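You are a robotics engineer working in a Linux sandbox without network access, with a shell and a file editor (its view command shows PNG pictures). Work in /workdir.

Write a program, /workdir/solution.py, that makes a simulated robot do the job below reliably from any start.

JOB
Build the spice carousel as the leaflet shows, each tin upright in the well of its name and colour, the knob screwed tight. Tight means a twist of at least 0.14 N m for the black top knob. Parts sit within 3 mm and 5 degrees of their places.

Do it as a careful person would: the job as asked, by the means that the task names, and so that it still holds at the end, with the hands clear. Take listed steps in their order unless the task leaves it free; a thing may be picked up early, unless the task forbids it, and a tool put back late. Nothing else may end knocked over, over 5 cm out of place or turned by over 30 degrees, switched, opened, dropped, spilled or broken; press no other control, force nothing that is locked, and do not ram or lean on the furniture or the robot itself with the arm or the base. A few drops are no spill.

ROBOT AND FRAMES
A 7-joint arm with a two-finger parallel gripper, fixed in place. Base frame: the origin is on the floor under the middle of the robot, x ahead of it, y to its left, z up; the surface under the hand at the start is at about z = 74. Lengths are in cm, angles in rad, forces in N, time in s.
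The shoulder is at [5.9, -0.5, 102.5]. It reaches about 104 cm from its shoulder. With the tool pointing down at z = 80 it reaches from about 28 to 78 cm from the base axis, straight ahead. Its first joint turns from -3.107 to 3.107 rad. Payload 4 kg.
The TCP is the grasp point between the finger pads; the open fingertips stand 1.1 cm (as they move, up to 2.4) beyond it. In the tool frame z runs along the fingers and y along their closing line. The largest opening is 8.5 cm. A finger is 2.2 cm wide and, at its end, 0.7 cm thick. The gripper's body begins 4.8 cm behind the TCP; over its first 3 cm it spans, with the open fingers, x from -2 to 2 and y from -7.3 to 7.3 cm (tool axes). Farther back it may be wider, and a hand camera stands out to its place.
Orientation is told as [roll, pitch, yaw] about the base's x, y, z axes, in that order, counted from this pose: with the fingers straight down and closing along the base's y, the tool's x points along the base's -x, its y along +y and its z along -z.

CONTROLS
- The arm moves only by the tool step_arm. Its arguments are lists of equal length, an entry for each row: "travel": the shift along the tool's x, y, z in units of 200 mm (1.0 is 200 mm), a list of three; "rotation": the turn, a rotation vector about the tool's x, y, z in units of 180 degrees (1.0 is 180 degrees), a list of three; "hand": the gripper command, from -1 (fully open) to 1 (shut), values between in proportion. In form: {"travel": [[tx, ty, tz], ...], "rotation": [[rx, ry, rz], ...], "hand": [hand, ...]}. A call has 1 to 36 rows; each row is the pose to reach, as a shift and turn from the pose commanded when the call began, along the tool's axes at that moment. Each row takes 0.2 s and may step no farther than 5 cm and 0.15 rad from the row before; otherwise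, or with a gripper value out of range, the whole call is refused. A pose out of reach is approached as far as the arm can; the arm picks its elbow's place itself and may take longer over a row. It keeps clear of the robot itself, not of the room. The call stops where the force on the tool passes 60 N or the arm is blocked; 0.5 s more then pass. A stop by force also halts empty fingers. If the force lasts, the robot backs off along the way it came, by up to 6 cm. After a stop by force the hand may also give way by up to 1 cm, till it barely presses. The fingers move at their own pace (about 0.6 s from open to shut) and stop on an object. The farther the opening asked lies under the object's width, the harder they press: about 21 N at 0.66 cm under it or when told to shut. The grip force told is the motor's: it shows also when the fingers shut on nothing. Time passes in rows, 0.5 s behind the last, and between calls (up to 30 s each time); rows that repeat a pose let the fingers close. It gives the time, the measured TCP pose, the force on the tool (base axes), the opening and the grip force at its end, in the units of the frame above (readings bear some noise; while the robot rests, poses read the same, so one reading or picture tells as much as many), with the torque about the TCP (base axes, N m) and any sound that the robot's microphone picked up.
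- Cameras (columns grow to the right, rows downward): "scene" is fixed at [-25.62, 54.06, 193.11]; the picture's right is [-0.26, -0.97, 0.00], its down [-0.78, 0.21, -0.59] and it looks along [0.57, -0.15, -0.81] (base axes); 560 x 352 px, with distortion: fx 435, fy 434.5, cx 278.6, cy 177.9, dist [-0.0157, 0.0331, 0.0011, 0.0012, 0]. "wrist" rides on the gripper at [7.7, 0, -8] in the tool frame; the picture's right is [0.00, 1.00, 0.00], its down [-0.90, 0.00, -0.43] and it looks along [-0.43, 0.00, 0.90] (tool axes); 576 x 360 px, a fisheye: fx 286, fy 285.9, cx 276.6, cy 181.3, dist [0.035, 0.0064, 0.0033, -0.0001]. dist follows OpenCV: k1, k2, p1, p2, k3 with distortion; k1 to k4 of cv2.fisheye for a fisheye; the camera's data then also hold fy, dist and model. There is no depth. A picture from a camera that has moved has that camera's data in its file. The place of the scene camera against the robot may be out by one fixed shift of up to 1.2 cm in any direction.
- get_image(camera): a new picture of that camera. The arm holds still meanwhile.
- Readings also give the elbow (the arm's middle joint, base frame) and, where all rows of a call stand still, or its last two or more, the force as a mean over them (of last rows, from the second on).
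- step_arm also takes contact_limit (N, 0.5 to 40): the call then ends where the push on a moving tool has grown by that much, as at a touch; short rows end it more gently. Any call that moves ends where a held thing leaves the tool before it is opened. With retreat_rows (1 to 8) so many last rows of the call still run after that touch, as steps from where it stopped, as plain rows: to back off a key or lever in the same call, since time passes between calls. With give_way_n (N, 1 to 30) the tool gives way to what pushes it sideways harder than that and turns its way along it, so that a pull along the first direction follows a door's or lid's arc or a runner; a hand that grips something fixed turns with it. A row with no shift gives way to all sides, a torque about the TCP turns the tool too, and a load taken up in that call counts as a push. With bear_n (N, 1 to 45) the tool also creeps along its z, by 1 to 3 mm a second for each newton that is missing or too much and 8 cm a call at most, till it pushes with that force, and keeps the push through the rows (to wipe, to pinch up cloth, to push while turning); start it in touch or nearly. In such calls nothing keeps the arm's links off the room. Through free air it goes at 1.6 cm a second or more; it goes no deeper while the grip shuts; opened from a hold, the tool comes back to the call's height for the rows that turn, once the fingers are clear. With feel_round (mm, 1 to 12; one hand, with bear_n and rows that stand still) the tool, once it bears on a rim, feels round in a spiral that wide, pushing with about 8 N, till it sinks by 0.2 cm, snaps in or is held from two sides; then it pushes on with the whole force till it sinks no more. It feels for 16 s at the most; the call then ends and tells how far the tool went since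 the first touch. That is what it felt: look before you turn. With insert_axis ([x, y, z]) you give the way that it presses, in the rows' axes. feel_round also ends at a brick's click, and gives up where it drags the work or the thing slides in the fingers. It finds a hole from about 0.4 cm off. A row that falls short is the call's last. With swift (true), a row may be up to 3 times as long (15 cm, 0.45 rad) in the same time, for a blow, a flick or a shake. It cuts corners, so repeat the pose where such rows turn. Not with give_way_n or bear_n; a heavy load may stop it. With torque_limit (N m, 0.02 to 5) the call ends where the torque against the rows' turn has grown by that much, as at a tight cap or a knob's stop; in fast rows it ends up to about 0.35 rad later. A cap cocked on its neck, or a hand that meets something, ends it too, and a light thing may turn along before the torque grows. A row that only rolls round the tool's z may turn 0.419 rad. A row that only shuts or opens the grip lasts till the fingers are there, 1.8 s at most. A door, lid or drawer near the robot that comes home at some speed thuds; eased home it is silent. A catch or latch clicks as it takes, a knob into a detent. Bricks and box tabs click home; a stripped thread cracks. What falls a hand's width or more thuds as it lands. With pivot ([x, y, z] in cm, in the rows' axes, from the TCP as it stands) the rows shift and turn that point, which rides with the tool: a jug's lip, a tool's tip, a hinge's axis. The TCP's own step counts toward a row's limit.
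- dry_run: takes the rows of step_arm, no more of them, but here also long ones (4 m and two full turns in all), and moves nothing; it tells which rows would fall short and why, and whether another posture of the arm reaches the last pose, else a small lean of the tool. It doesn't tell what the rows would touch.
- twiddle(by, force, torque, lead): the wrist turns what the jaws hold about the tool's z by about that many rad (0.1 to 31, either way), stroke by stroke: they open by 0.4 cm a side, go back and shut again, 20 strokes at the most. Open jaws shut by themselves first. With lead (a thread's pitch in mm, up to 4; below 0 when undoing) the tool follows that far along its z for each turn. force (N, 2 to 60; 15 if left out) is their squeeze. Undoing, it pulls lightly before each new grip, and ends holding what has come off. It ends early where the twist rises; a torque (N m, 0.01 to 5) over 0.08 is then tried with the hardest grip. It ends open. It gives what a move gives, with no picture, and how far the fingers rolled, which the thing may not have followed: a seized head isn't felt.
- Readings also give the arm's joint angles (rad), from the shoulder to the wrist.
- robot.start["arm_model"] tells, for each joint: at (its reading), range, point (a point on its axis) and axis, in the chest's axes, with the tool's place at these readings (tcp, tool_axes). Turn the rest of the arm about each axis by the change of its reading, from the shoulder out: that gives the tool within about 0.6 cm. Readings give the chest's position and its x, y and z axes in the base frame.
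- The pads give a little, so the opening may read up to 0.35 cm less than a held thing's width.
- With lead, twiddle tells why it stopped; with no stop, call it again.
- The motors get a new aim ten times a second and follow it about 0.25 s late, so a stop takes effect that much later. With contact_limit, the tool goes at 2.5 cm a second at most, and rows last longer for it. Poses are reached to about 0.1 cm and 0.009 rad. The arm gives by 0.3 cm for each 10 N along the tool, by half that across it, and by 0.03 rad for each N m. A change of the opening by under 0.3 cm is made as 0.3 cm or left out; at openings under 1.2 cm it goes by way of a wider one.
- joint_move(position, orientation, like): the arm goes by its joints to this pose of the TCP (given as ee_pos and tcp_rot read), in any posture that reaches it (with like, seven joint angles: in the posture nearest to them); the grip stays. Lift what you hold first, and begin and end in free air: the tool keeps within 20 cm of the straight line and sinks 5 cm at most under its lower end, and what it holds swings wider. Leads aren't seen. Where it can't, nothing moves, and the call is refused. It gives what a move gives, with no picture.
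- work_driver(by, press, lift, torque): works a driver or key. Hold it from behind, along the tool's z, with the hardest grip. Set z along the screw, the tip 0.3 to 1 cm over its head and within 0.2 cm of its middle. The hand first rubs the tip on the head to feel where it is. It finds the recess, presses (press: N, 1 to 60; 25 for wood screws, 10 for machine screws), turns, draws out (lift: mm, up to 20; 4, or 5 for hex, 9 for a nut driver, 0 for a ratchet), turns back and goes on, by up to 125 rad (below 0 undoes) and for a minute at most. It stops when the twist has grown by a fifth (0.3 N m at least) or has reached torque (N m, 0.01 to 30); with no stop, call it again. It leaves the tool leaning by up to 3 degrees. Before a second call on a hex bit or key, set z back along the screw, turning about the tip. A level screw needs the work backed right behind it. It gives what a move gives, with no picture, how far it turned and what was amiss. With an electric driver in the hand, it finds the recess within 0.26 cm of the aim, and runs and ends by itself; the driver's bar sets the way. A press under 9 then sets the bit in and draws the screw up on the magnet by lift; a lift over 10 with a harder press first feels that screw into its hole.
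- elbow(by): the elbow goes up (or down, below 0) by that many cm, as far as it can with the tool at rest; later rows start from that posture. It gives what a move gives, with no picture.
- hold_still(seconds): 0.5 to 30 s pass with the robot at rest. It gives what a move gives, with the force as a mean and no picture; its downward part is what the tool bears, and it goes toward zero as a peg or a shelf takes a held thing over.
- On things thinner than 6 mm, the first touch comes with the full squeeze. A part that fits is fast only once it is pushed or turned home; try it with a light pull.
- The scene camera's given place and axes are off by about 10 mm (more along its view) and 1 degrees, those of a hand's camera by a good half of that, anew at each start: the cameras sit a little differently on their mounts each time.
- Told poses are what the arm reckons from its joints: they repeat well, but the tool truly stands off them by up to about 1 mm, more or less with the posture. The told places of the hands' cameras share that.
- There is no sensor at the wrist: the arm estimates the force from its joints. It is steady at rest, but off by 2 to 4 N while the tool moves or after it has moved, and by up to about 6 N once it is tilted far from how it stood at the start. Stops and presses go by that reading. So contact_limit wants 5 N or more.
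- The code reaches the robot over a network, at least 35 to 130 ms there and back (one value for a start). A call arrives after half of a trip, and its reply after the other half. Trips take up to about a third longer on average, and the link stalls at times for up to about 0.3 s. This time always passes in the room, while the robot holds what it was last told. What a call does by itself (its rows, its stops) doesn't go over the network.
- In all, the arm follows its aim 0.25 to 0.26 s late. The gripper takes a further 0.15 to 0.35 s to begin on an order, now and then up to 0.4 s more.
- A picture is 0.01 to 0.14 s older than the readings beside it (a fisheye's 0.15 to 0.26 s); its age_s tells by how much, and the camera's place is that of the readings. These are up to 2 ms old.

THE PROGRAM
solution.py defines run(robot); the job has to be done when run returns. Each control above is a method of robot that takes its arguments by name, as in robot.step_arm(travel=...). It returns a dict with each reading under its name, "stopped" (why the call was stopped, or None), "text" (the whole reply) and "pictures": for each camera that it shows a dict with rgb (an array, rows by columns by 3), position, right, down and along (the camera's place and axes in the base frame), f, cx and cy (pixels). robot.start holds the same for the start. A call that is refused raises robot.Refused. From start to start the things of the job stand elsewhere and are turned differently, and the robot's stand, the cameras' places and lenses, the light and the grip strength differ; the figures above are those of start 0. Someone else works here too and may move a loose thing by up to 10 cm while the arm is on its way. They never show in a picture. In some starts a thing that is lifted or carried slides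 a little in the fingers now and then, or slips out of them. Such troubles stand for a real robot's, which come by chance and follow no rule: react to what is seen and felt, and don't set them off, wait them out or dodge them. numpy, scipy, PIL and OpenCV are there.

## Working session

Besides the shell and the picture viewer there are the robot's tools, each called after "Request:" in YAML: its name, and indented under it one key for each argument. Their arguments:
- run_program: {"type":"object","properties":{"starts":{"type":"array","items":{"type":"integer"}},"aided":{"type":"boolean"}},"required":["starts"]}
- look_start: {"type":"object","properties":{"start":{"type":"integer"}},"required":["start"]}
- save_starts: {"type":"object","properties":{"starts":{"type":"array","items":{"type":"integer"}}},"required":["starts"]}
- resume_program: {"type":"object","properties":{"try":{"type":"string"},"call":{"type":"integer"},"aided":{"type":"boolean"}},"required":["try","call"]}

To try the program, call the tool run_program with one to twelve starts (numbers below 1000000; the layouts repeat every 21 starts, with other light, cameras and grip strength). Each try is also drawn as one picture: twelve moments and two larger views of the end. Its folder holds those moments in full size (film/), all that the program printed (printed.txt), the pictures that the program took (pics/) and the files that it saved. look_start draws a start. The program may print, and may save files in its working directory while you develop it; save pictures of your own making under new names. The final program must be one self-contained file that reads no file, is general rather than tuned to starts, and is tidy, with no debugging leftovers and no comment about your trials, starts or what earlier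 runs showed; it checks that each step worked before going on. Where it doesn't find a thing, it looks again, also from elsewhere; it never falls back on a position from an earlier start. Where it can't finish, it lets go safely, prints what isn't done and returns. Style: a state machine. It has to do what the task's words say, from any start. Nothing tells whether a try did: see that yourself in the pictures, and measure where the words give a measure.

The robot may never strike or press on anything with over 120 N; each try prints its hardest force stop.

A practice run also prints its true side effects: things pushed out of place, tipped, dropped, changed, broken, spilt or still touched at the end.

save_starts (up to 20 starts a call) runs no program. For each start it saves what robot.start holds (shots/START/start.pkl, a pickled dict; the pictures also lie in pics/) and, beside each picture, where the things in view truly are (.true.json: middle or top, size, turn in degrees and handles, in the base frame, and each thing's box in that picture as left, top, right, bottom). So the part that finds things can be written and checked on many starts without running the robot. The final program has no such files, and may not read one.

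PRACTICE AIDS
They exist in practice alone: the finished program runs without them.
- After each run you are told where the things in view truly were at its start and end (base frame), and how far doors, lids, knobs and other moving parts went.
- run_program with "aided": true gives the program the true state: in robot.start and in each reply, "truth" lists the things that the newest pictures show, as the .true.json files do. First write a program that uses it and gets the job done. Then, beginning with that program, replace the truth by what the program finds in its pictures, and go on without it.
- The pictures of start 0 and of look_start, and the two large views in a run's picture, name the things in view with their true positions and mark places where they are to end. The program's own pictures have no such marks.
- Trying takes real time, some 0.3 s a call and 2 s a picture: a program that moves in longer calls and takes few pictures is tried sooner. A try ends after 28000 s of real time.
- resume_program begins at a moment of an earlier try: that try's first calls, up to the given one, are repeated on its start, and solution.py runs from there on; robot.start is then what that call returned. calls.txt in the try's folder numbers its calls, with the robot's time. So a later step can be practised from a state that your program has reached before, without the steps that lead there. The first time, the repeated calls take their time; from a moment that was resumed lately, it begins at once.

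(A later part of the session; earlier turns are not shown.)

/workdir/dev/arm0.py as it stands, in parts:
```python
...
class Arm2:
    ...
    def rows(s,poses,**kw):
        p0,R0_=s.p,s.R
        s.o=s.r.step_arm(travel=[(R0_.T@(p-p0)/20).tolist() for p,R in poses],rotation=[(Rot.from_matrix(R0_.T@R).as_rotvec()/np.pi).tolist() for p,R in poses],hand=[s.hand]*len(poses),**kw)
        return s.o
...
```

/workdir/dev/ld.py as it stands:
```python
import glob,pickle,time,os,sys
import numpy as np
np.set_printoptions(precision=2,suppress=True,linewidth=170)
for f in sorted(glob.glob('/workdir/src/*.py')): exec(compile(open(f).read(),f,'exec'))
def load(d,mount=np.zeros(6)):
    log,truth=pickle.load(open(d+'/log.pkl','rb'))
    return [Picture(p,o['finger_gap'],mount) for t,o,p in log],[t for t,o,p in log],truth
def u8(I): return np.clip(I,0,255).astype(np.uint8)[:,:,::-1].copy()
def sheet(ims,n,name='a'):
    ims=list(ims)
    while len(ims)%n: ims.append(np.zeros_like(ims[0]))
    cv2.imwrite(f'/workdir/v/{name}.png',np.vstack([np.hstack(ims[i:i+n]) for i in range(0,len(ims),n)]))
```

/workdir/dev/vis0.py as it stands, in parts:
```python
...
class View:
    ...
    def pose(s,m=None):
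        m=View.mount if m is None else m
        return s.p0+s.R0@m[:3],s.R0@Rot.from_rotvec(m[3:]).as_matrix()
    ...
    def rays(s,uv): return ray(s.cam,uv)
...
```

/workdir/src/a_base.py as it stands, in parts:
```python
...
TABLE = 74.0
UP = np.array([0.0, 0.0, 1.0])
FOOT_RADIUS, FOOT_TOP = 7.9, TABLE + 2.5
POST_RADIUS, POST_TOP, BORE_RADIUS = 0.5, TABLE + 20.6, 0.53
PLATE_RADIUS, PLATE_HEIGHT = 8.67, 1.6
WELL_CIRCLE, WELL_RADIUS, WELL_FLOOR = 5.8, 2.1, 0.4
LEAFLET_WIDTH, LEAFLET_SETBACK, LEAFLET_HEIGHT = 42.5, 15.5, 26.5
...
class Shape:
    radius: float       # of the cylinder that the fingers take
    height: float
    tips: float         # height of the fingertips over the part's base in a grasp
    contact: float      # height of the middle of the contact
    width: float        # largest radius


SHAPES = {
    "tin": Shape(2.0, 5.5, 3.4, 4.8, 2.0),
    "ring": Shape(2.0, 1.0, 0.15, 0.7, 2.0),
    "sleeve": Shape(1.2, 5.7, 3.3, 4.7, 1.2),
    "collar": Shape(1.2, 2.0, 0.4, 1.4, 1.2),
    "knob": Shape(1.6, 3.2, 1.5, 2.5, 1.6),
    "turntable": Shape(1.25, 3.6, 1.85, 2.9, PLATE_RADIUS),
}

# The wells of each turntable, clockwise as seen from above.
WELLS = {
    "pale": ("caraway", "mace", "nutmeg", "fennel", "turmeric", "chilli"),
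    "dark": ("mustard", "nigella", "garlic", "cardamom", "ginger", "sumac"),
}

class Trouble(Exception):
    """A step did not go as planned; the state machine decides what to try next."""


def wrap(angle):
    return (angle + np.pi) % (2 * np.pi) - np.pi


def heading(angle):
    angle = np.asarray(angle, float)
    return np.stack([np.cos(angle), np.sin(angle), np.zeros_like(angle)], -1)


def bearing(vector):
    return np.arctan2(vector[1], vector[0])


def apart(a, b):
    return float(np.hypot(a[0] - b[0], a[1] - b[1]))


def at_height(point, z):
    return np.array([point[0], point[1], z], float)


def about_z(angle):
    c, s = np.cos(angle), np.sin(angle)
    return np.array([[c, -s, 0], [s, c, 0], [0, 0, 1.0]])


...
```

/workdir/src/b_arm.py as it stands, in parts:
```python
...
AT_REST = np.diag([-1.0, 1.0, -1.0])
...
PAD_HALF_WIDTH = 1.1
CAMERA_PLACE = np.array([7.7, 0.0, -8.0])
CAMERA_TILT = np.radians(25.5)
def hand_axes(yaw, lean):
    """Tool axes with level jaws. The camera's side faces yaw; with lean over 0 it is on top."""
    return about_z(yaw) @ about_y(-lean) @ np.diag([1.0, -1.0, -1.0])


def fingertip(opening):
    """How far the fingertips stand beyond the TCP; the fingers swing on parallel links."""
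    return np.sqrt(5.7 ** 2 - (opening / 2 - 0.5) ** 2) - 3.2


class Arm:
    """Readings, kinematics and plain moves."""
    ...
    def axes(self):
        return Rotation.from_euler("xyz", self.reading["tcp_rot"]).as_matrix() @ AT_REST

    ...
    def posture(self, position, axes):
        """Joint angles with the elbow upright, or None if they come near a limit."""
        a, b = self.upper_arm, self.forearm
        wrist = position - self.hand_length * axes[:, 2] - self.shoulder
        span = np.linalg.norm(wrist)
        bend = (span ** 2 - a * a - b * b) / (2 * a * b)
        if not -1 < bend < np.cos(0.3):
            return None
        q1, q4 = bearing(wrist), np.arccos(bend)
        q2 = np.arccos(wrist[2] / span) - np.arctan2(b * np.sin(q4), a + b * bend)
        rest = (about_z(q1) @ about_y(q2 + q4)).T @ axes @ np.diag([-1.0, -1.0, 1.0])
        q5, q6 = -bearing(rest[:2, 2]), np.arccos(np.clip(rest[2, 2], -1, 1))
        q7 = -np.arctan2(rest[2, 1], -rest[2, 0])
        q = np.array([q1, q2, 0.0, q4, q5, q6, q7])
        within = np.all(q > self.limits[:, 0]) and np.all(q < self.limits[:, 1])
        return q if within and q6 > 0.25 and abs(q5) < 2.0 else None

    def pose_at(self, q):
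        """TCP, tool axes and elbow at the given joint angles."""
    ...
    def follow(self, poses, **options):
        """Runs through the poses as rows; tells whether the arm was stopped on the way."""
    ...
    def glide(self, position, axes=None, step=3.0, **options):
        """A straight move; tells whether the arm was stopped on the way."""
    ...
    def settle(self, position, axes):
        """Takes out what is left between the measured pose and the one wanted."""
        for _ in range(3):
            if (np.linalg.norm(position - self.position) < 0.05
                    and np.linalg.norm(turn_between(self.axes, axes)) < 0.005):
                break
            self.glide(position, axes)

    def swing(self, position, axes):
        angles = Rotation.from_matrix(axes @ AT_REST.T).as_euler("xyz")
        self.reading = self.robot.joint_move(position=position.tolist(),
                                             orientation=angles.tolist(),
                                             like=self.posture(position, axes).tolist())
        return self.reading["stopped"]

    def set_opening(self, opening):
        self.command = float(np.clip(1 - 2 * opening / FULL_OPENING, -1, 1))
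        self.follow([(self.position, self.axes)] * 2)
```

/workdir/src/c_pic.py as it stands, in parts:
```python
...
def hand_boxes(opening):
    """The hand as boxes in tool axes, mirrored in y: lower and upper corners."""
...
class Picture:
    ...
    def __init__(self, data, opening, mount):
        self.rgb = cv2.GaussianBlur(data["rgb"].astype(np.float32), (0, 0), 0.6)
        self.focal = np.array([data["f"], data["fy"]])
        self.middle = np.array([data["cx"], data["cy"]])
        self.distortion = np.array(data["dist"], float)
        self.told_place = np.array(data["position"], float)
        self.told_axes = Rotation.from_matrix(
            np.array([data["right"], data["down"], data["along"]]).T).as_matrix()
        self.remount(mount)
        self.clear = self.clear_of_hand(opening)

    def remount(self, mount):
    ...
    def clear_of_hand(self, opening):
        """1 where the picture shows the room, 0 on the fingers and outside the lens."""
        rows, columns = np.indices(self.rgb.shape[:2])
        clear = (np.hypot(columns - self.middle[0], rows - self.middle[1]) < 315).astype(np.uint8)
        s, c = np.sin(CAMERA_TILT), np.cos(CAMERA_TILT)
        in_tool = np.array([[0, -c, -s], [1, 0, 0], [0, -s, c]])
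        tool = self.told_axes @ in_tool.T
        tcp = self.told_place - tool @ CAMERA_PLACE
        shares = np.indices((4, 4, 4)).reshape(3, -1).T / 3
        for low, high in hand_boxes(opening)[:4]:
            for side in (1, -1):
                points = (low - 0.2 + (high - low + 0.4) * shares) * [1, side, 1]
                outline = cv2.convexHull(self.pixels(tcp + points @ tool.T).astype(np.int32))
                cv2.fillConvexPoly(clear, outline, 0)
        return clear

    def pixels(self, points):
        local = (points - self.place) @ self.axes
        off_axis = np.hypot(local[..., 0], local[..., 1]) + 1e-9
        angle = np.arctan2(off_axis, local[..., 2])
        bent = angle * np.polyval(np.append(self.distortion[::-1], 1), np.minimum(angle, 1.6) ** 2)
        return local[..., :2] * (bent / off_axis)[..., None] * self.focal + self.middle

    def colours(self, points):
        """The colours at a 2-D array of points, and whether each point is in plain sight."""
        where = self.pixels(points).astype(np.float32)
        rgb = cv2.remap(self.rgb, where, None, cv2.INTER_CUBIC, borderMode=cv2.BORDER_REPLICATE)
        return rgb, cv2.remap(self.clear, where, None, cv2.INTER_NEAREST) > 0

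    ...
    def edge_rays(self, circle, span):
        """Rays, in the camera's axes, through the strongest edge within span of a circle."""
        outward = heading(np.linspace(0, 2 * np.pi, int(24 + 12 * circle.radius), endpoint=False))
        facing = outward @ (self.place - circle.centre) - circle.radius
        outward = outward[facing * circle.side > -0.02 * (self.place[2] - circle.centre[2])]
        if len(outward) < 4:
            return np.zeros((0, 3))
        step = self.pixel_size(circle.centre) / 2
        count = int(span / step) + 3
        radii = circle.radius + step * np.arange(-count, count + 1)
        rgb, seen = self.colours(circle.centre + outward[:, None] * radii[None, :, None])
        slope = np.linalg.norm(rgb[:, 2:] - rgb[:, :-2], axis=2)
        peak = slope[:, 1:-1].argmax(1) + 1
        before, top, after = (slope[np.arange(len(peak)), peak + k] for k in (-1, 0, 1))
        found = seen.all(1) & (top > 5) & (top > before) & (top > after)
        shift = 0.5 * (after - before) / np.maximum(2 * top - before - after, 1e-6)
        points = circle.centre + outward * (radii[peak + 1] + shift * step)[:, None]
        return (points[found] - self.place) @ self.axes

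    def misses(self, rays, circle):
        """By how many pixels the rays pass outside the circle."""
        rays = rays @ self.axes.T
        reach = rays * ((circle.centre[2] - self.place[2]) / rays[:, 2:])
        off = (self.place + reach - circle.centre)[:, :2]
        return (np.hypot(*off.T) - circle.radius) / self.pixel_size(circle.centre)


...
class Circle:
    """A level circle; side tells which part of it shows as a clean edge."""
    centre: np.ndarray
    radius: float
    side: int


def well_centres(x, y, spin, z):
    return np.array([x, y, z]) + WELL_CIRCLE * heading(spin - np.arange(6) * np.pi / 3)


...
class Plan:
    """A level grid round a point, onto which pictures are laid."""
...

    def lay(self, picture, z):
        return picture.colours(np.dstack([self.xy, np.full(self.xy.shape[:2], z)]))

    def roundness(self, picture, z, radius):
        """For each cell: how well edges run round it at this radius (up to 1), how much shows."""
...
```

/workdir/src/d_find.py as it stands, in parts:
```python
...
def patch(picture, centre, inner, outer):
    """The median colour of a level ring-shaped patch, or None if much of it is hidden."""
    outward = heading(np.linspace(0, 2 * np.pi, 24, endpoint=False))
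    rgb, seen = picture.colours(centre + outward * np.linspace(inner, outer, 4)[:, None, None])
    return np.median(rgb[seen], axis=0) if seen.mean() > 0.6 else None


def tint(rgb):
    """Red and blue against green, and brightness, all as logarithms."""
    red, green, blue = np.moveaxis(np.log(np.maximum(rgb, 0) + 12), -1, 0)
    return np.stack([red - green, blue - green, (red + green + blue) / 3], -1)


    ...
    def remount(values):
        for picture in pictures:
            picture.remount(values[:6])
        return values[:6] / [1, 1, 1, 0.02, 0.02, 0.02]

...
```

```bash
cd /workdir; python3 - <<'E'
import re
a=open('src/a_base.py').read()
a=a.replace('''# The wells of each turntable, clockwise as seen from above.
''','''# The wells of each turntable, clockwise as seen from above.
''')
a=a.replace('''

class Trouble(Exception):''','''
TINS = WELLS["pale"] + WELLS["dark"]

# What goes on the post, from the foot up, and the leaflet's order of work.
STACK = {"first ring": "ring", "pale": "turntable", "sleeve": "sleeve", "second ring": "ring",
         "dark": "turntable", "collar": "collar", "knob": "knob"}
KINDS = {**STACK, **dict.fromkeys(TINS, "tin")}
SEATS = dict(zip(STACK, np.cumsum([FOOT_TOP] + [SHAPES[k].height for k in STACK.values()])))
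STEPS = (("first ring",), ("pale",), WELLS["pale"], ("sleeve",), ("second ring",),
         ("dark",), WELLS["dark"], ("collar",), ("knob",))

# The tint of each part's top against that of the bench round it.
TINTS = {
    "caraway": (-0.57, 0.79, -0.21), "mace": (0.35, -0.45, -0.14), "nutmeg": (0.06, 0.07, -0.35),
    "fennel": (-0.73, -0.15, -0.33), "turmeric": (-0.07, -0.87, 0.05), "chilli": (0.85, 0.25, -0.4),
    "mustard": (-0.23, 0.36, 0.08), "nigella": (-0.21, 0.33, -0.73), "garlic": (-0.22, 0.33, 0.5),
    "cardamom": (-1.03, 0.36, -0.2), "ginger": (0.17, 0.45, 0.3), "sumac": (0.13, 1.0, -0.2),
    "first ring": (-0.21, 0.31, 0.5), "second ring": (-0.21, 0.31, 0.5),
    "sleeve": (-0.21, 0.31, 0.0), "collar": (0.02, -0.5, -0.4), "knob": (-0.21, 0.34, -0.8),
}


class Trouble(Exception):''')
a=a.replace('''    width: float        # largest radius
''','''    rim: tuple          # radius and height of the edge that outlines its top
    face: tuple         # the radii between which its top shows its colour
''')
a=re.sub(r'SHAPES = \{.*?\n\}\n','''SHAPES = {
    "tin": Shape(2.0, 5.5, 3.4, 4.8, (1.97, 5.5), (1.0, 1.6)),
    "ring": Shape(2.0, 1.0, 0.15, 0.7, (2.0, 1.0), (0.9, 1.6)),
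    "sleeve": Shape(1.2, 5.7, 3.3, 4.7, (1.2, 5.7), (0.75, 1.05)),
    "collar": Shape(1.2, 2.0, 0.4, 1.4, (1.2, 2.0), (0.7, 1.05)),
    "knob": Shape(1.6, 3.2, 1.5, 2.5, (1.58, 2.9), (0.2, 1.2)),
    "turntable": Shape(1.25, 3.6, 1.85, 2.9, (1.25, 3.6), (0.75, 1.05)),
}
''',a,flags=re.S)
open('src/a_base.py','w').write(a)

c=open('src/c_pic.py').read()
c=c.replace('''        outward = heading(np.linspace(0, 2 * np.pi, int(24 + 12 * circle.radius), endpoint=False))
        facing = outward @ (self.place - circle.centre) - circle.radius
        outward = outward[facing * circle.side > -0.02 * (self.place[2] - circle.centre[2])]
''','''        turns = np.linspace(0, 2 * np.pi, int(24 + 12 * circle.radius), endpoint=False)
        outward, sight = heading(turns) @ circle.axes.T, self.place - circle.centre
        facing = outward @ sight - circle.radius
        outward = outward[facing * circle.side > -0.02 * sight @ circle.axes[:, 2]]
''')
c=c.replace('''        rays = rays @ self.axes.T
        reach = rays * ((circle.centre[2] - self.place[2]) / rays[:, 2:])
        off = (self.place + reach - circle.centre)[:, :2]
''','''        rays, eye = rays @ self.axes.T @ circle.axes, (self.place - circle.centre) @ circle.axes
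        off = eye[:2] - rays[:, :2] * (eye[2] / rays[:, 2:])
''')
c=c.replace('''    """A level circle; side tells which part of it shows as a clean edge."""
    centre: np.ndarray
    radius: float
    side: int
''','''    """side tells which part of the circle shows as a clean edge."""
    centre: np.ndarray
    radius: float
    side: int
    axes: np.ndarray = field(default_factory=lambda: np.eye(3))
''')
c=c.replace('''        self.clear = self.clear_of_hand(opening)
''','''        rows, columns = np.indices(self.rgb.shape[:2])
        self.clear = (np.hypot(columns - self.middle[0], rows - self.middle[1]) < 315).astype("u1")
        self.hide_fingers(opening)
''')
c=re.sub(r'    def clear_of_hand.*?        return clear\n','''    def hide(self, points):
        """Leaves out of account what lies behind a convex body."""
        cv2.fillConvexPoly(self.clear, cv2.convexHull(self.pixels(points).astype(np.int32)), 0)

    def hide_fingers(self, opening):
        s, c = np.sin(CAMERA_TILT), np.cos(CAMERA_TILT)
        tool = self.told_axes @ np.array([[0, -c, -s], [1, 0, 0], [0, -s, c]]).T
        tcp = self.told_place - tool @ CAMERA_PLACE
        shares = np.indices((4, 4, 4)).reshape(3, -1).T / 3
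        for low, high in hand_boxes(opening)[:4]:
            for side in (1, -1):
                points = (low - 0.1 + (high - low + 0.2) * shares) * [1, side, 1]
                self.hide(tcp + points @ tool.T)
''',c,flags=re.S)
c=c.replace('''        self.remount(mount)
        rows''','''        self.remount(mount)
        rows''')
open('src/c_pic.py','w').write(c)
E
cat >> src/d_find.py <<'E'
def bench_tint(picture, xy, inner=3.5, outer=9.0):
    """The tint of the wood round a place, or None if too little of it shows."""
    outward = heading(np.linspace(0, 2 * np.pi, 32, endpoint=False))
    rgb, seen = picture.colours(at_height(xy, TABLE)
                                + outward * np.linspace(inner, outer, 8)[:, None, None])
    tints = tint(rgb[seen])
    wood = tints[(np.abs(tints[:, 0] - 0.33) < 0.28) & (np.abs(tints[:, 1] + 0.5) < 0.4)]
    return np.median(wood, axis=0) if len(wood) > 20 else None


def steepness(picture, point):
    sight = picture.place - point
    return sight[..., 2] / np.linalg.norm(sight, axis=-1)


def face_tint(pictures, centre, face, bench=(3.5, 9.0)):
    """The tint of a level face against the bench, from the three steepest views of it."""
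    tints = []
    for picture in sorted(pictures, key=lambda p: -steepness(p, centre)):
        colour, wood = patch(picture, centre, *face), bench_tint(picture, centre, *bench)
        if colour is not None and wood is not None and (
                not tints or steepness(picture, centre) > 0.8):
            tints.append(tint(colour) - wood)
    return np.median(tints[:3], axis=0) if tints else np.full(3, 9.0)


def tint_gap(seen, name, brightness=0.6):
    return float(np.linalg.norm((seen - TINTS[name]) * [1, 1, brightness]))


def name_turntable(pictures, pose):
    """Which turntable this is, and its spin counted to its first well."""
    tints = [face_tint(pictures, centre, (0.6, 1.3), (9, 16))
             for centre in well_centres(*pose, TABLE + WELL_FLOOR)]
    _, name, first = min((sum(min(tint_gap(tints[(first + k) % 6], spice, 0.2), 1)
                              for k, spice in enumerate(spices)), name, first)
                         for name, spices in WELLS.items() for first in range(6))
    return name, wrap(pose[2] - first * np.pi / 3)


def round_tops(pictures, kind, near, within, base=TABLE):
    """Places, the best first, where the views agree on a top of this kind: (xy, roundness)."""
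    radius, height = SHAPES[kind].rim
    plan = Plan(near, within + 3, 0.125)
    cells = np.dstack([plan.xy, np.full(plan.xy.shape[:2], base + height)])
    total, weights = 0, 1e-3
    for picture in pictures:
        score, showing = plan.roundness(picture, base + height, radius)
        steep = steepness(picture, cells)
        weight = ((showing > 0.75) & (steep > 0.35)) * (steep ** 3 * 35 / (
            picture.place[2] - base - height)) ** 2
        total, weights = total + weight * score / np.maximum(showing, 0.75), weights + weight
    peaks = plan.peaks(total / (weights + 0.02), 0.35, 1.5)
    return [(xy, score) for xy, score in peaks if apart(xy, near) < within]


def find_leaflet(pictures, foot, along):
    """The middle and the direction of the leaflet's lower edge: paper behind it, wood in front."""
    plan = Plan(foot, 70, 0.5)
    total, weights = 0, 1e-3
    for picture in pictures:
        rgb, seen = plan.lay(picture, TABLE)
        weight = seen * steepness(picture, np.dstack([plan.xy, np.full(seen.shape, TABLE)])) ** 6
        total, weights = total + weight * (rgb[..., 2] > 0.76 * rgb[..., 0]), weights + weight
    paper = (total / weights).astype(np.float32)
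    offsets = Plan((0, 0), LEAFLET_WIDTH / 2 + 6, plan.pitch).xy
    best = (0.0, None, None)
    for angle in along + np.radians(np.arange(-40, 41, 2)):
        u, v = np.moveaxis(offsets @ about_z(angle)[:2, :2], -1, 0)
        beside = np.abs(u) - LEAFLET_WIDTH / 2
        behind, before = np.abs(v - 1.5) < 1.2, np.abs(v + 1.5) < 1.2
        sheet, wood = behind & (beside < 0), before & (beside < 0)
        ends = behind & (np.abs(beside - 3) < 2)
        kernel = sheet / sheet.sum() - wood / wood.sum() - 0.3 * ends / ends.sum()
        score = cv2.filter2D(paper, -1, kernel, borderType=cv2.BORDER_CONSTANT)
        u, v = np.moveaxis((plan.xy - foot[:2]) @ about_z(angle)[:2, :2], -1, 0)
        score[(np.abs(u) > 30) | (v < 8) | (v > 50)] = 0
        cell = np.unravel_index(score.argmax(), score.shape)
        if score[cell] > best[0]:
            best = (float(score[cell]), plan.xy[cell], angle)
    return best


E
cat > /tmp/t.py <<'E'
exec(open('dev/ld.py').read())
M=pickle.load(open('/tmp/M.pkl','rb'))
ims=[]
for d,v in M.items():
    P,tags,T=load(d,v[:6]); TT={t['name']:t for t in T}
    tt=v[12:].reshape(-1,3); names=[name_turntable(P[1:4],p) for p in tt]
    D=dict(zip([n for n,_ in names],tt)); along=bearing(D['dark']-D['pale'])
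    t0=time.time(); s,xy,ang=find_leaflet(P[:4],v[6:8],along); s2,xy2,ang2=find_leaflet(P,v[6:8],along)
    print(d,[(n,round(np.degrees(a))) for n,a in names],TT['pale wooden turntable']['yaw'],TT['dark wooden turntable']['yaw'],'along',round(np.degrees(along)),'leaf %.2f'%s,xy,round(np.degrees(ang)),'%.2f'%s2,xy2,round(np.degrees(ang2)),(xy-v[6:8])@about_z(ang)[:2,:2],round(time.time()-t0,1))
    I=u8(P[0].rgb); c=at_height(xy,TABLE); u=heading(ang); n=np.cross(UP,u)
    pts=[c+u*a*21.25+b*(n*15.5+UP*26.5) for a in np.linspace(-1,1,9) for b in np.linspace(0,1,6)]
    for q in P[0].pixels(np.array(pts)): cv2.circle(I,tuple(q.astype(int)),2,(0,0,255),-1)
    ims.append(I)
sheet(ims,3)
E
python3 /tmp/t.py
```

```text
runs/008_start0 [('pale', 163), ('dark', 166)] -47.0 -44.0 along -50 leaf 0.95 [72.72 47.37] -46 0.93 [72.72 47.37] -46 [ 0.42 19.81] 0.4
runs/008_start1 [('pale', 78), ('dark', 72)] -132.0 -138.0 along -139 leaf 0.88 [ 61.21 -35.81] -131 0.87 [ 61.21 -35.81] -131 [-3.23 22.24] 0.4
runs/008_start3 [('pale', 167), ('dark', 165)] -43.0 -45.0 along -41 leaf 0.95 [69.27 36.2 ] -49 0.95 [68.77 36.7 ] -49 [ 4.73 30.43] 0.4
runs/008_start4 [('pale', 165), ('dark', 165)] -45.0 -45.0 along -45 leaf 0.92 [73.76 44.19] -41 0.90 [73.76 44.19] -41 [ 4.48 18.47] 0.4
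runs/008_start7 [('dark', -35), ('pale', 86)] -124.0 115.0 along -41 leaf 0.87 [67.45 35.14] -43 0.86 [67.45 35.14] -43 [ 1.24 19.06] 0.4
runs/008_start9 [('pale', 165), ('dark', 165)] -45.0 -45.0 along -45 leaf 0.38 [61.86 44.9 ] -51 0.36 [61.86 44.9 ] -51 [-6.43 13.54] 0.4
```

View /workdir/v/a.png

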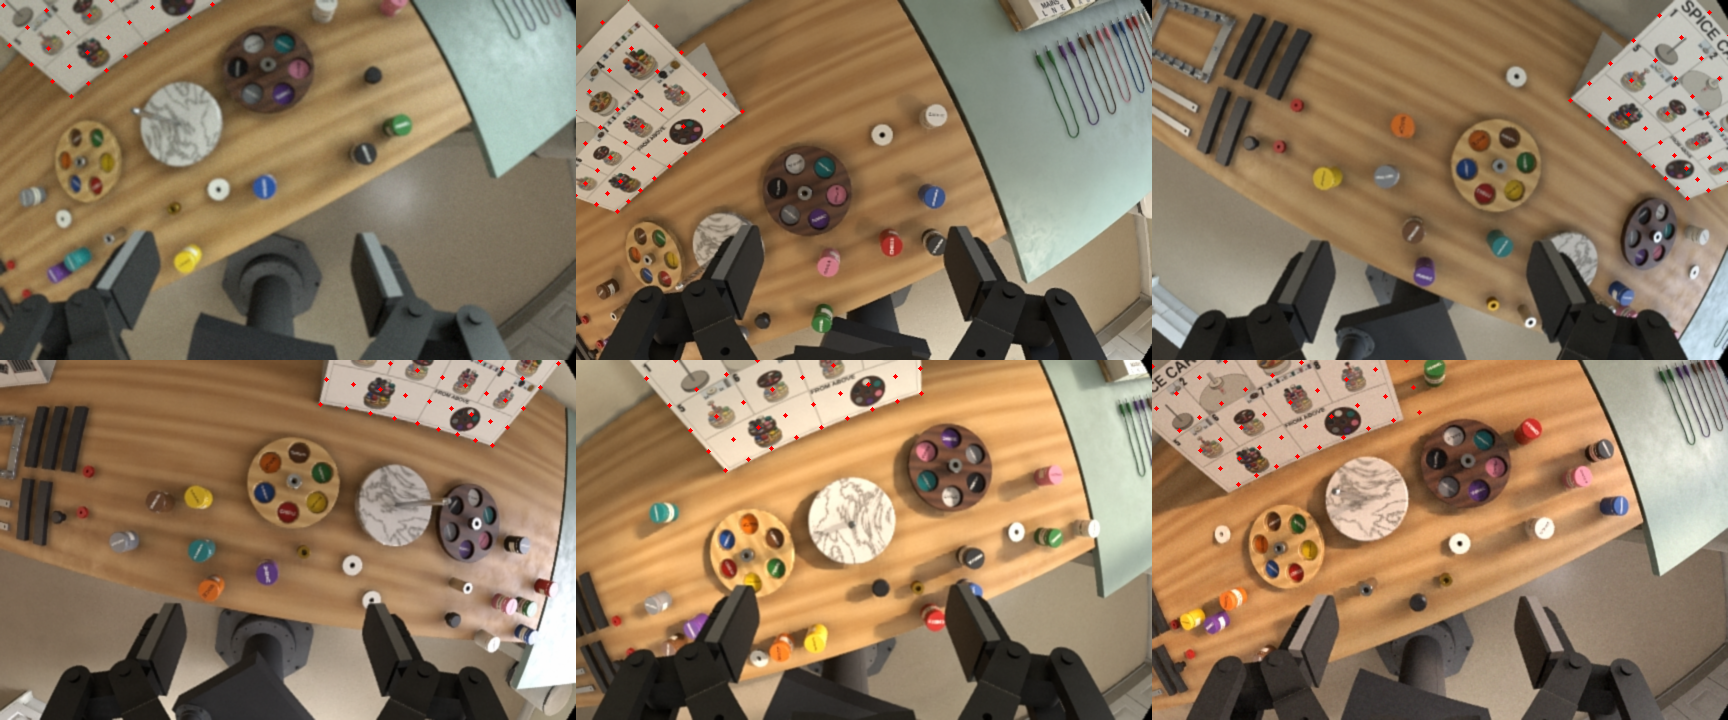

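```bash
cd /workdir; ls runs/008_start0 runs/008_start0/pics | head -20; cat runs/008_start0/pics/$(ls runs/008_start0/pics | sed -n 3p); head -8 runs/008_start0/calls.txt | cut -c1-200; df -h . | tail -1; du -sh runs/008_start0; cat > /tmp/t.py <<'E'
exec(open('dev/ld.py').read())
class R: start=pickle.load(open('shots/0/start.pkl','rb'))
A=Arm(R); print(A.limits, A.shoulder,A.upper_arm,A.forearm,A.hand_length); print(R.start.keys()); print(SEATS)
E
python3 /tmp/t.py
```

```text
runs/008_start0:
calls.txt
film
film.png
log.pkl
pics
printed.txt
solution.py

runs/008_start0/pics:
000_scene.json
000_scene.png
000_wrist.json
000_wrist.png
005_wrist.json
005_wrist.png
009_wrist.json
009_wrist.png
013_wrist.json
013_wrist.png
{"position": [44.86, 14.01, 109.05], "right": [-0.0001, 1.0, -0.0004], "down": [0.9023, 0.0002, 0.4311], "along": [0.4311, -0.0004, -0.9023], "f": 286.0, "cx": 276.6, "cy": 181.3, "fy": 285.9, "dist": [0.035, 0.0064, 0.0033, -0.0001], "model": "fisheye", "age_s": 0.22}1 1.3 s step_arm
2 9.4 s joint_move
3 10.2 s step_arm
4 10.3 s get_image
5 17.4 s joint_move
6 18.2 s step_arm
7 18.5 s get_image
8 25.6 s joint_move
/dev/vda        252G  1.6G   80G   2% /
17M	runs/008_start0
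[[-2.9   2.9 ]
 [-2.05  2.05]
 [-2.9   2.9 ]
 [ 0.18  2.38]
 [-2.9   2.9 ]
 [-1.89  1.89]
 [-2.9   2.9 ]] [  6.01   0.01 102.48] 42.078372116801276 31.44754521421346 30.95006462028794
dict_keys(['stopped', 'text', 'clock', 'ee_pos', 'tcp_rot', 'force', 'moment', 'finger_gap', 'finger_force', 'joint angles', 'elbow', 'chest position', 'chest axes', 'pictures', 'arm_model'])
{'first ring': np.float64(76.5), 'pale': np.float64(77.5), 'sleeve': np.float64(81.1), 'second ring': np.float64(86.8), 'dark': np.float64(87.8), 'collar': np.float64(91.39999999999999), 'knob': np.float64(93.39999999999999)}
```

```bash
cd /workdir; python3 - <<'E'
d=open('src/d_find.py').read()
d=d.replace('''        rgb, seen = plan.lay(picture, TABLE)
        weight = seen * steepness(picture, np.dstack([plan.xy, np.full(seen.shape, TABLE)])) ** 6
        total, weights = total + weight * (rgb[..., 2] > 0.76 * rgb[..., 0]), weights + weight
''','''        rgb, seen = plan.lay(picture, TABLE)
        wood = bench_tint(picture, foot, 9, 25)
        if wood is not None:
            pale = (tint(rgb) - wood) @ [1, -1, 0] < -0.25
            weight = seen * steepness(picture, plan.at(TABLE)) ** 6
            total, weights = total + weight * pale, weights + weight
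''')
d=d.replace("    cells = np.dstack([plan.xy, np.full(plan.xy.shape[:2], base + height)])\n","")
d=d.replace("steepness(picture, cells)","steepness(picture, plan.at(base + height))")
d=d.replace("    total, weights = 0, 1e-3\n    for picture in pictures:\n        rgb, seen = plan.lay","    total, weights = np.zeros(plan.xy.shape[:2]), 1e-3\n    for picture in pictures:\n        rgb, seen = plan.lay")
open('src/d_find.py','w').write(d)
c=open('src/c_pic.py').read()
c=c.replace('''    def lay(self, picture, z):
        return picture.colours(np.dstack([self.xy, np.full(self.xy.shape[:2], z)]))
''','''    def at(self, z):
        return np.dstack([self.xy, np.full(self.xy.shape[:2], z)])

    def lay(self, picture, z):
        return picture.colours(self.at(z))
''')
open('src/c_pic.py','w').write(c)
b=open('src/b_arm.py').read()
b=b.replace('''        q = np.array([q1, q2, 0.0, q4, q5, q6, q7])
        within = np.all(q > self.limits[:, 0]) and np.all(q < self.limits[:, 1])
        return q if within and q6 > 0.25 and abs(q5) < 2.0 else None
''','''        if abs(q5) > 2.0:
            q5, q6, q7 = wrap(q5 + np.pi), -q6, wrap(q7 + np.pi)
        q = np.array([q1, q2, 0.0, q4, q5, q6, q7])
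        within = np.all(q > self.limits[:, 0]) and np.all(q < self.limits[:, 1])
        return q if within and abs(q6) > 0.25 else None
''')
open('src/b_arm.py','w').write(b)
E
cat > src/e_bench.py <<'E'
# ---------------------------------------------------------------- what stands where


def cylinder(base, radius, height):
    """Points all over the top and the side of an upright cylinder."""
    rings = ([(radius, z) for z in np.arange(height, 0, -1.5)]
             + [(r, height) for r in np.arange(radius - 1.2, 0, -1.2)])
    return np.vstack([base + z * UP + r * heading(np.linspace(0, 2 * np.pi, int(8 + 8 * r)))
                      for r, z in rings])


@dataclass
class Part:
    name: str
    place: np.ndarray = None    # the middle of its base; None while that is not known
    spin: float = 0.0           # of a turntable: the direction of its first well
    fitted: bool = False

    @property
    def kind(self):
        return KINDS[self.name]

    @property
    def shape(self):
        return SHAPES[self.kind]

    @property
    def width(self):
        return PLATE_RADIUS if self.kind == "turntable" else self.shape.radius

    def solid(self):
        points = cylinder(self.place, self.shape.radius, self.shape.height)
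        if self.kind == "turntable":
            points = np.vstack([points, cylinder(self.place, PLATE_RADIUS, PLATE_HEIGHT)])
        return points


class Bench:
    """All that is known of the parts and of what is in the hand's way."""

    def __init__(self):
        self.parts = {name: Part(name) for name in KINDS}
        self.foot = None
        self.along = None       # the bench's long direction, from the pale turntable to the dark
        self.leaflet = np.zeros((0, 3))
        self.spread = None      # the area over which the parts lay at first

    def known(self, without=None):
        return [p for p in self.parts.values() if p.place is not None and p is not without]

    def set_leaflet(self, middle, along):
        self.along = along
        across, rise = (g.ravel() for g in np.meshgrid(np.linspace(-0.5, 0.5, 30),
                                                       np.linspace(0, 1, 20)))
        face = np.stack([across * (LEAFLET_WIDTH + 1), rise * LEAFLET_SETBACK - 0.5,
                         rise * LEAFLET_HEIGHT], -1)
        sides = [face[np.abs(across) == 0.5] * [1, 1, share] for share in np.linspace(0, 0.9, 10)]
        self.leaflet = np.vstack([face, *sides]) @ about_z(along).T + at_height(middle, TABLE)

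    def solid(self, without=None):
        """Points on everything that the hand has to keep clear of."""
        return np.vstack([self.leaflet, cylinder(self.foot, FOOT_RADIUS + 0.1, FOOT_TOP - TABLE),
                          cylinder(self.foot, POST_RADIUS, POST_TOP - TABLE),
                          *(part.solid() for part in self.known(without))])

    def free_radius(self, xy, without=None):
        """How far it is from a place on the bench to the nearest thing."""
        gaps = [apart(xy, part.place) - part.width for part in self.known(without)]
        low = self.leaflet[self.leaflet[:, 2] < TABLE + 8]
        return min(apart(xy, self.foot) - FOOT_RADIUS, *gaps,
                   np.hypot(*(low[:, :2] - xy[:2]).T).min(initial=99))

    def well(self, tin):
        """The turntable that takes this tin, and the well's number on it."""
        name = next(name for name, spices in WELLS.items() if tin.name in spices)
        return self.parts[name], WELLS[name].index(tin.name)

    def goal(self, part):
        """Where the part's base is to end."""
        if part.kind != "tin":
            return at_height(self.foot, SEATS[part.name])
        table, number = self.well(part)
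        return well_centres(*table.place[:2], table.spin, table.place[2] + WELL_FLOOR)[number]

    def locate(self, pictures, parts, near, within):
        """Gives each of these small parts the free, round top of the best colour, if any fits."""
        for part in parts:
            part.place = None
        for kind in ("tin", "ring", "sleeve", "knob", "collar"):
            wanted, shape = [part for part in parts if part.kind == kind], SHAPES[kind]
            if not wanted:
                continue
            tops = [top for top in round_tops(pictures, kind, near, within)
                    if self.free_radius(top[0]) > shape.radius - 0.5][:30]
            costs = np.zeros((len(wanted), len(tops) + len(wanted)))
            for column, (xy, roundness) in enumerate(tops):
                seen = face_tint(pictures, at_height(xy, TABLE + shape.height), shape.face)
                gaps = [tint_gap(seen, part.name, 0.3 if kind == "sleeve" else 0.6)
                        for part in wanted]
                costs[:, column] = np.maximum(gaps, 0.1) - roundness + 0.3
            for row, column in zip(*linear_sum_assignment(costs)):
                if column < len(tops):
                    wanted[row].place = at_height(tops[column][0], TABLE)


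E
cat > src/f_plan.py <<'E'
# ---------------------------------------------------------------- planning moves

HOVER = 8.0             # the hand comes down on a part from this height, and lifts it as far
PLAY = 1.3              # by which the jaws open wider than the part
WRIST_RADIUS = 4.7
BOX_MARGINS = np.array([0.0, 0.0, 0.2, 0.3, 0.4, 0.4, 0.5])


@dataclass
class Hold:
    """How a part sits in the hand: the hand's lean against it, and its base in tool axes."""
    lean: float
    base: np.ndarray

    @classmethod
    def planned(cls, shape, lean):
        """The part's axis passes through the pads, on their middle line where that can be."""
        s, c = abs(np.sin(lean)), np.cos(lean)
        rise = shape.contact - shape.tips
        behind = max((rise - PAD_HALF_WIDTH * s) / c, 0.35 if s < 0.7 else 0.7)
        aside = ((rise - behind * c) / s - PAD_HALF_WIDTH) * np.sign(lean) if lean else 0.0
        contact = np.array([aside, 0.0, fingertip(2 * shape.radius) - behind])
        return cls(lean, contact - shape.contact * hand_axes(0, lean).T @ UP)

    def hand_pose(self, place, yaw):
        axes = hand_axes(yaw, self.lean)
        return place - axes @ self.base, axes

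    def part_pose(self, position, axes):
        return position + axes @ self.base, axes @ hand_axes(0, self.lean).T


@dataclass
class Way:
    """A yaw of the hand at a place, with the room that it leaves."""
    yaw: float
    room: float
    merit: float


def off_segment(points, start, end):
    span = end - start
    share = np.clip((points - start) @ span / (span @ span), 0, 1)
    return np.linalg.norm(points - start - share[:, None] * span, axis=1)


class Pilot:
    """Chooses poses and paths that keep the arm clear of the things on the bench."""

    def __init__(self, arm, bench):
        self.arm, self.bench = arm, bench

    def room(self, q, opening, points, pose=None):
        """The least distance from hand and forearm to the points and to the bench top."""
        position, axes, elbow = self.arm.pose_at(q)
        position, axes = pose or (position, axes)
        body, wrist = (position - back * axes[:, 2] for back in (17, self.arm.hand_length))
        boxes = hand_boxes(opening)
        lowest = position[2] + np.minimum(boxes[:, 0] * axes[2], boxes[:, 1] * axes[2]).sum(1)
        rooms = [*(lowest - TABLE - BOX_MARGINS)[2:], min(body[2], wrist[2]) - TABLE - WRIST_RADIUS,
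                 off_segment(points, body, wrist).min() - WRIST_RADIUS - 0.3,
                 off_segment(points, wrist, elbow).min() - WRIST_RADIUS - 1.5]
        local = (points - position) @ axes
        local[:, 1] = np.abs(local[:, 1])
        local = local[(np.abs(local - [3, 0, -6]) < [11, 11, 13]).all(1), None]
        outside = np.maximum(np.maximum(boxes[:, 0] - local, local - boxes[:, 1]), 0)
        return min(*rooms, (np.linalg.norm(outside, axis=2) - BOX_MARGINS).min(initial=4))

    def best_way(self, part, hold, place, rise, yaws=None):
        """The best yaw at which to take or leave the part at a place, coming from rise above."""
        points, best = self.bench.solid(without=part), Way(0.0, -9.0, -9.0)
        if yaws is None:
            yaws = self.arm.azimuth(place) + np.radians(np.arange(-180, 180, 7.5))
        for yaw in yaws:
            position, axes = hold.hand_pose(place, yaw)
            q, above = (self.arm.posture(position + z * UP, axes) for z in (0, rise))
            if q is None or above is None or np.abs(q - above).max() > 0.9:
                continue
            room = self.room(q, 2 * part.shape.radius + PLAY, points, (position, axes))
            merit = min(room, 0.8) + 0.2 * min(room, 2.0) - 0.08 * (abs(q[6]) + abs(q[4]))
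            if merit > best.merit:
                best = Way(yaw, room, merit)
        return best

    def viewpoint(self, target, height, turn=0.0):
        """A pose from which the camera sees a place from as nearly straight above as can be."""
        azimuth = self.arm.azimuth(target)
        for back in sorted(np.arange(-30, 61, 3), key=abs):
            slant = np.arctan2(back, height) * np.cos(turn)
            axes = hand_axes(azimuth + turn, CAMERA_TILT + slant - (0.3 if turn else 0.1))
            eye = at_height(target, TABLE + height) - back * heading(azimuth)
            position = eye - axes @ CAMERA_PLACE
            q = self.arm.posture(position, axes)
            if q is not None and q[5] > 0 and apart(position, self.arm.shoulder) > 28:
                return position, axes
        raise Trouble("no view of a place on the bench")

    def raised(self, position, axes, height):
        """The pose at this height or more, drawn in or out as far as the arm's reach asks."""
        if position[2] >= height:
            return position
        for inward in (0, 2, -2, 4, -4, 6, 8, 11, 14, 18):
            point = at_height(position, height) - inward * heading(self.arm.azimuth(position))
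            if self.arm.posture(point, axes) is not None:
                return point
        return None

    def clear_leg(self, start, end, straight, points, load):
        """Whether a leg leaves room all the way; near its ends, as much as they do."""
        q0, q1 = self.arm.posture(*start), self.arm.posture(*end)
        q0 = self.arm.joints if q0 is None else q0
        length = np.linalg.norm(end[0] - start[0]) + 10 * np.abs(q1 - q0).max()
        shares = np.linspace(0, 1, int(length / 2) + 2)
        rooms = []
        for share in shares:
            q = q0 + (q1 - q0) * share
            pose = ((start[0] + (end[0] - start[0]) * share, start[1]) if straight
                    else self.arm.pose_at(q)[:2])
            rooms.append(min(self.room(q, self.arm.opening, points, pose), pose[0][2] - TABLE - 4))
            if load:
                part, hold = load
                base, axes = hold.part_pose(*pose)
                local = (points - base) @ axes
                beside = np.maximum(np.hypot(local[:, 0], local[:, 1]) - part.width, 0)
                under = np.maximum(np.maximum(-local[:, 2], local[:, 2] - part.shape.height), 0)
                rooms[-1] = min(rooms[-1], np.hypot(beside, under).min(), base[2] - TABLE)
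        needed = np.minimum(max(rooms[0], 0.2) + 0.15 * length * shares,
                            max(rooms[-1], 0.2) + 0.15 * length * (1 - shares))
        return np.all((np.array(rooms) > np.minimum(needed, 2.0) - 0.15)[1:-1])

    def route(self, position, axes, load=None):
        """The lowest way through free air to a pose: where its swing begins and where it ends."""
        points = self.bench.solid(without=load and load[0])
        start, start_axes = self.arm.position, self.arm.axes
        for height in np.arange(min(start[2], position[2]), TABLE + 52, 2.5):
            first, last = self.raised(start, start_axes, height), self.raised(position, axes, height)
            if first is None or last is None:
                continue
            legs = [((first, start_axes), (last, axes), False)]
            legs += [((upper, turned), (lower, turned), True)
                     for lower, upper, turned in ((start, first, start_axes), (position, last, axes))
                     if apart(lower, upper) > 0.1 and self.arm.posture(lower, turned) is not None]
            if all(self.clear_leg(*leg, points, load) for leg in legs):
                return first, last
        raise Trouble("no free path")

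    def travel(self, position, axes, load=None):
        """Goes to a pose through free air; load is the part in the hand, with its hold."""
        arm = self.arm
        first, last = self.route(position, axes, load)
        stopped = first[2] > arm.position[2] + 0.1 and arm.glide(first)
        stopped = stopped or arm.swing(last, axes)
        stopped = stopped or (last[2] > position[2] + 0.1 and arm.glide(position, axes))
        if stopped:
            raise Trouble(f"stopped on the way ({stopped})")
        arm.settle(position, axes)


E
python3 - <<'E'
b=open('/workdir/src/b_arm.py').read()
old=b[b.index('    def swing('):b.index('    def set_opening')]
new='''    def swing(self, position, axes):
        """A move by the joints; where that is refused, the same path in rows."""
        angles = Rotation.from_matrix(axes @ AT_REST.T).as_euler("xyz")
        start, end = self.joints, self.posture(position, axes)
        try:
            self.reading = self.robot.joint_move(position=position.tolist(),
                                                 orientation=angles.tolist(), like=end.tolist())
        except self.robot.Refused:
            count = int(np.abs(end - start).sum() / 0.04) + 1
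            poses = [self.pose_at(q)[:2] for q in np.linspace(start, end, count + 1)[1:]]
            for k in range(0, count, 30):
                if self.follow(poses[k:k + 30]):
                    break
        return self.reading["stopped"]

'''
open('/workdir/src/b_arm.py','w').write(b.replace(old,new))
E
cat > /tmp/t.py <<'E'
exec(open('dev/ld.py').read())
M=pickle.load(open('/tmp/M.pkl','rb'))
class R: start=pickle.load(open('shots/0/start.pkl','rb'))
A=Arm(R); BB={}
for d,v in M.items():
    P,tags,T=load(d,v[:6]); TT={t['name'].split()[0]:t for t in T}
    B=Bench(); B.foot=at_height(v[6:8],TABLE)
    for p in v[12:].reshape(-1,3):
        n,s=name_turntable(P[1:4],p); B.parts[n].place=at_height(p,TABLE); B.parts[n].spin=s
    s,xy,ang=find_leaflet(P[:4],B.foot,bearing(B.parts['dark'].place-B.parts['pale'].place)); B.set_leaflet(xy,ang)
    t0=time.time(); B.locate(P[1:],[p for p in B.parts.values() if p.kind!='turntable'],B.foot,62)
    print(d,'leaf %.2f'%s,round(time.time()-t0,1),'missing',[p.name for p in B.parts.values() if p.place is None],'tin err',max(apart(B.parts[n].place,TT[n]['centre']) for n in TINS if B.parts[n].place is not None).__round__(2),[(n[:6],B.parts[n].place[:2].round(1).tolist()) for n in ('first ring','second ring','sleeve','collar','knob') if B.parts[n].place is not None])
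    BB[d]=B
pickle.dump(BB,open('/tmp/BB.pkl','wb'))
E
python3 /tmp/t.py
```

```text
runs/008_start0 leaf 0.97 16.0 missing [] tin err 0.34 [('first ', [48.3, 23.2]), ('second', [30.5, 58.0]), ('sleeve', [33.0, 41.6]), ('collar', [42.0, 31.0]), ('knob', [77.7, 1.4])]
runs/008_start1 leaf 0.94 15.7 missing [] tin err 0.24 [('first ', [44.3, 3.7]), ('second', [19.5, -56.1]), ('sleeve', [69.3, 6.9]), ('collar', [54.8, -0.4]), ('knob', [30.7, -10.6])]
runs/008_start3 leaf 0.96 16.1 missing [] tin err 0.33 [('first ', [83.0, -1.5]), ('second', [45.3, 59.8]), ('sleeve', [32.6, 12.8]), ('collar', [26.6, 17.6]), ('knob', [37.1, 6.7])]
runs/008_start4 leaf 0.95 16.3 missing [] tin err 0.35 [('first ', [44.0, 19.7]), ('second', [44.5, 28.2]), ('sleeve', [62.1, 10.3]), ('collar', [38.0, 35.9]), ('knob', [57.4, 4.1])]
runs/008_start7 leaf 0.94 17.2 missing [] tin err 0.19 [('first ', [66.4, -10.0]), ('second', [18.6, 27.8]), ('sleeve', [16.7, 37.3]), ('collar', [47.2, 5.0]), ('knob', [44.4, 12.0])]
runs/008_start9 leaf 0.93 15.4 missing [] tin err 0.34 [('first ', [53.9, 11.7]), ('second', [36.5, 61.7]), ('sleeve', [40.1, 24.9]), ('collar', [46.4, 11.5]), ('knob', [40.5, 15.0])]
```

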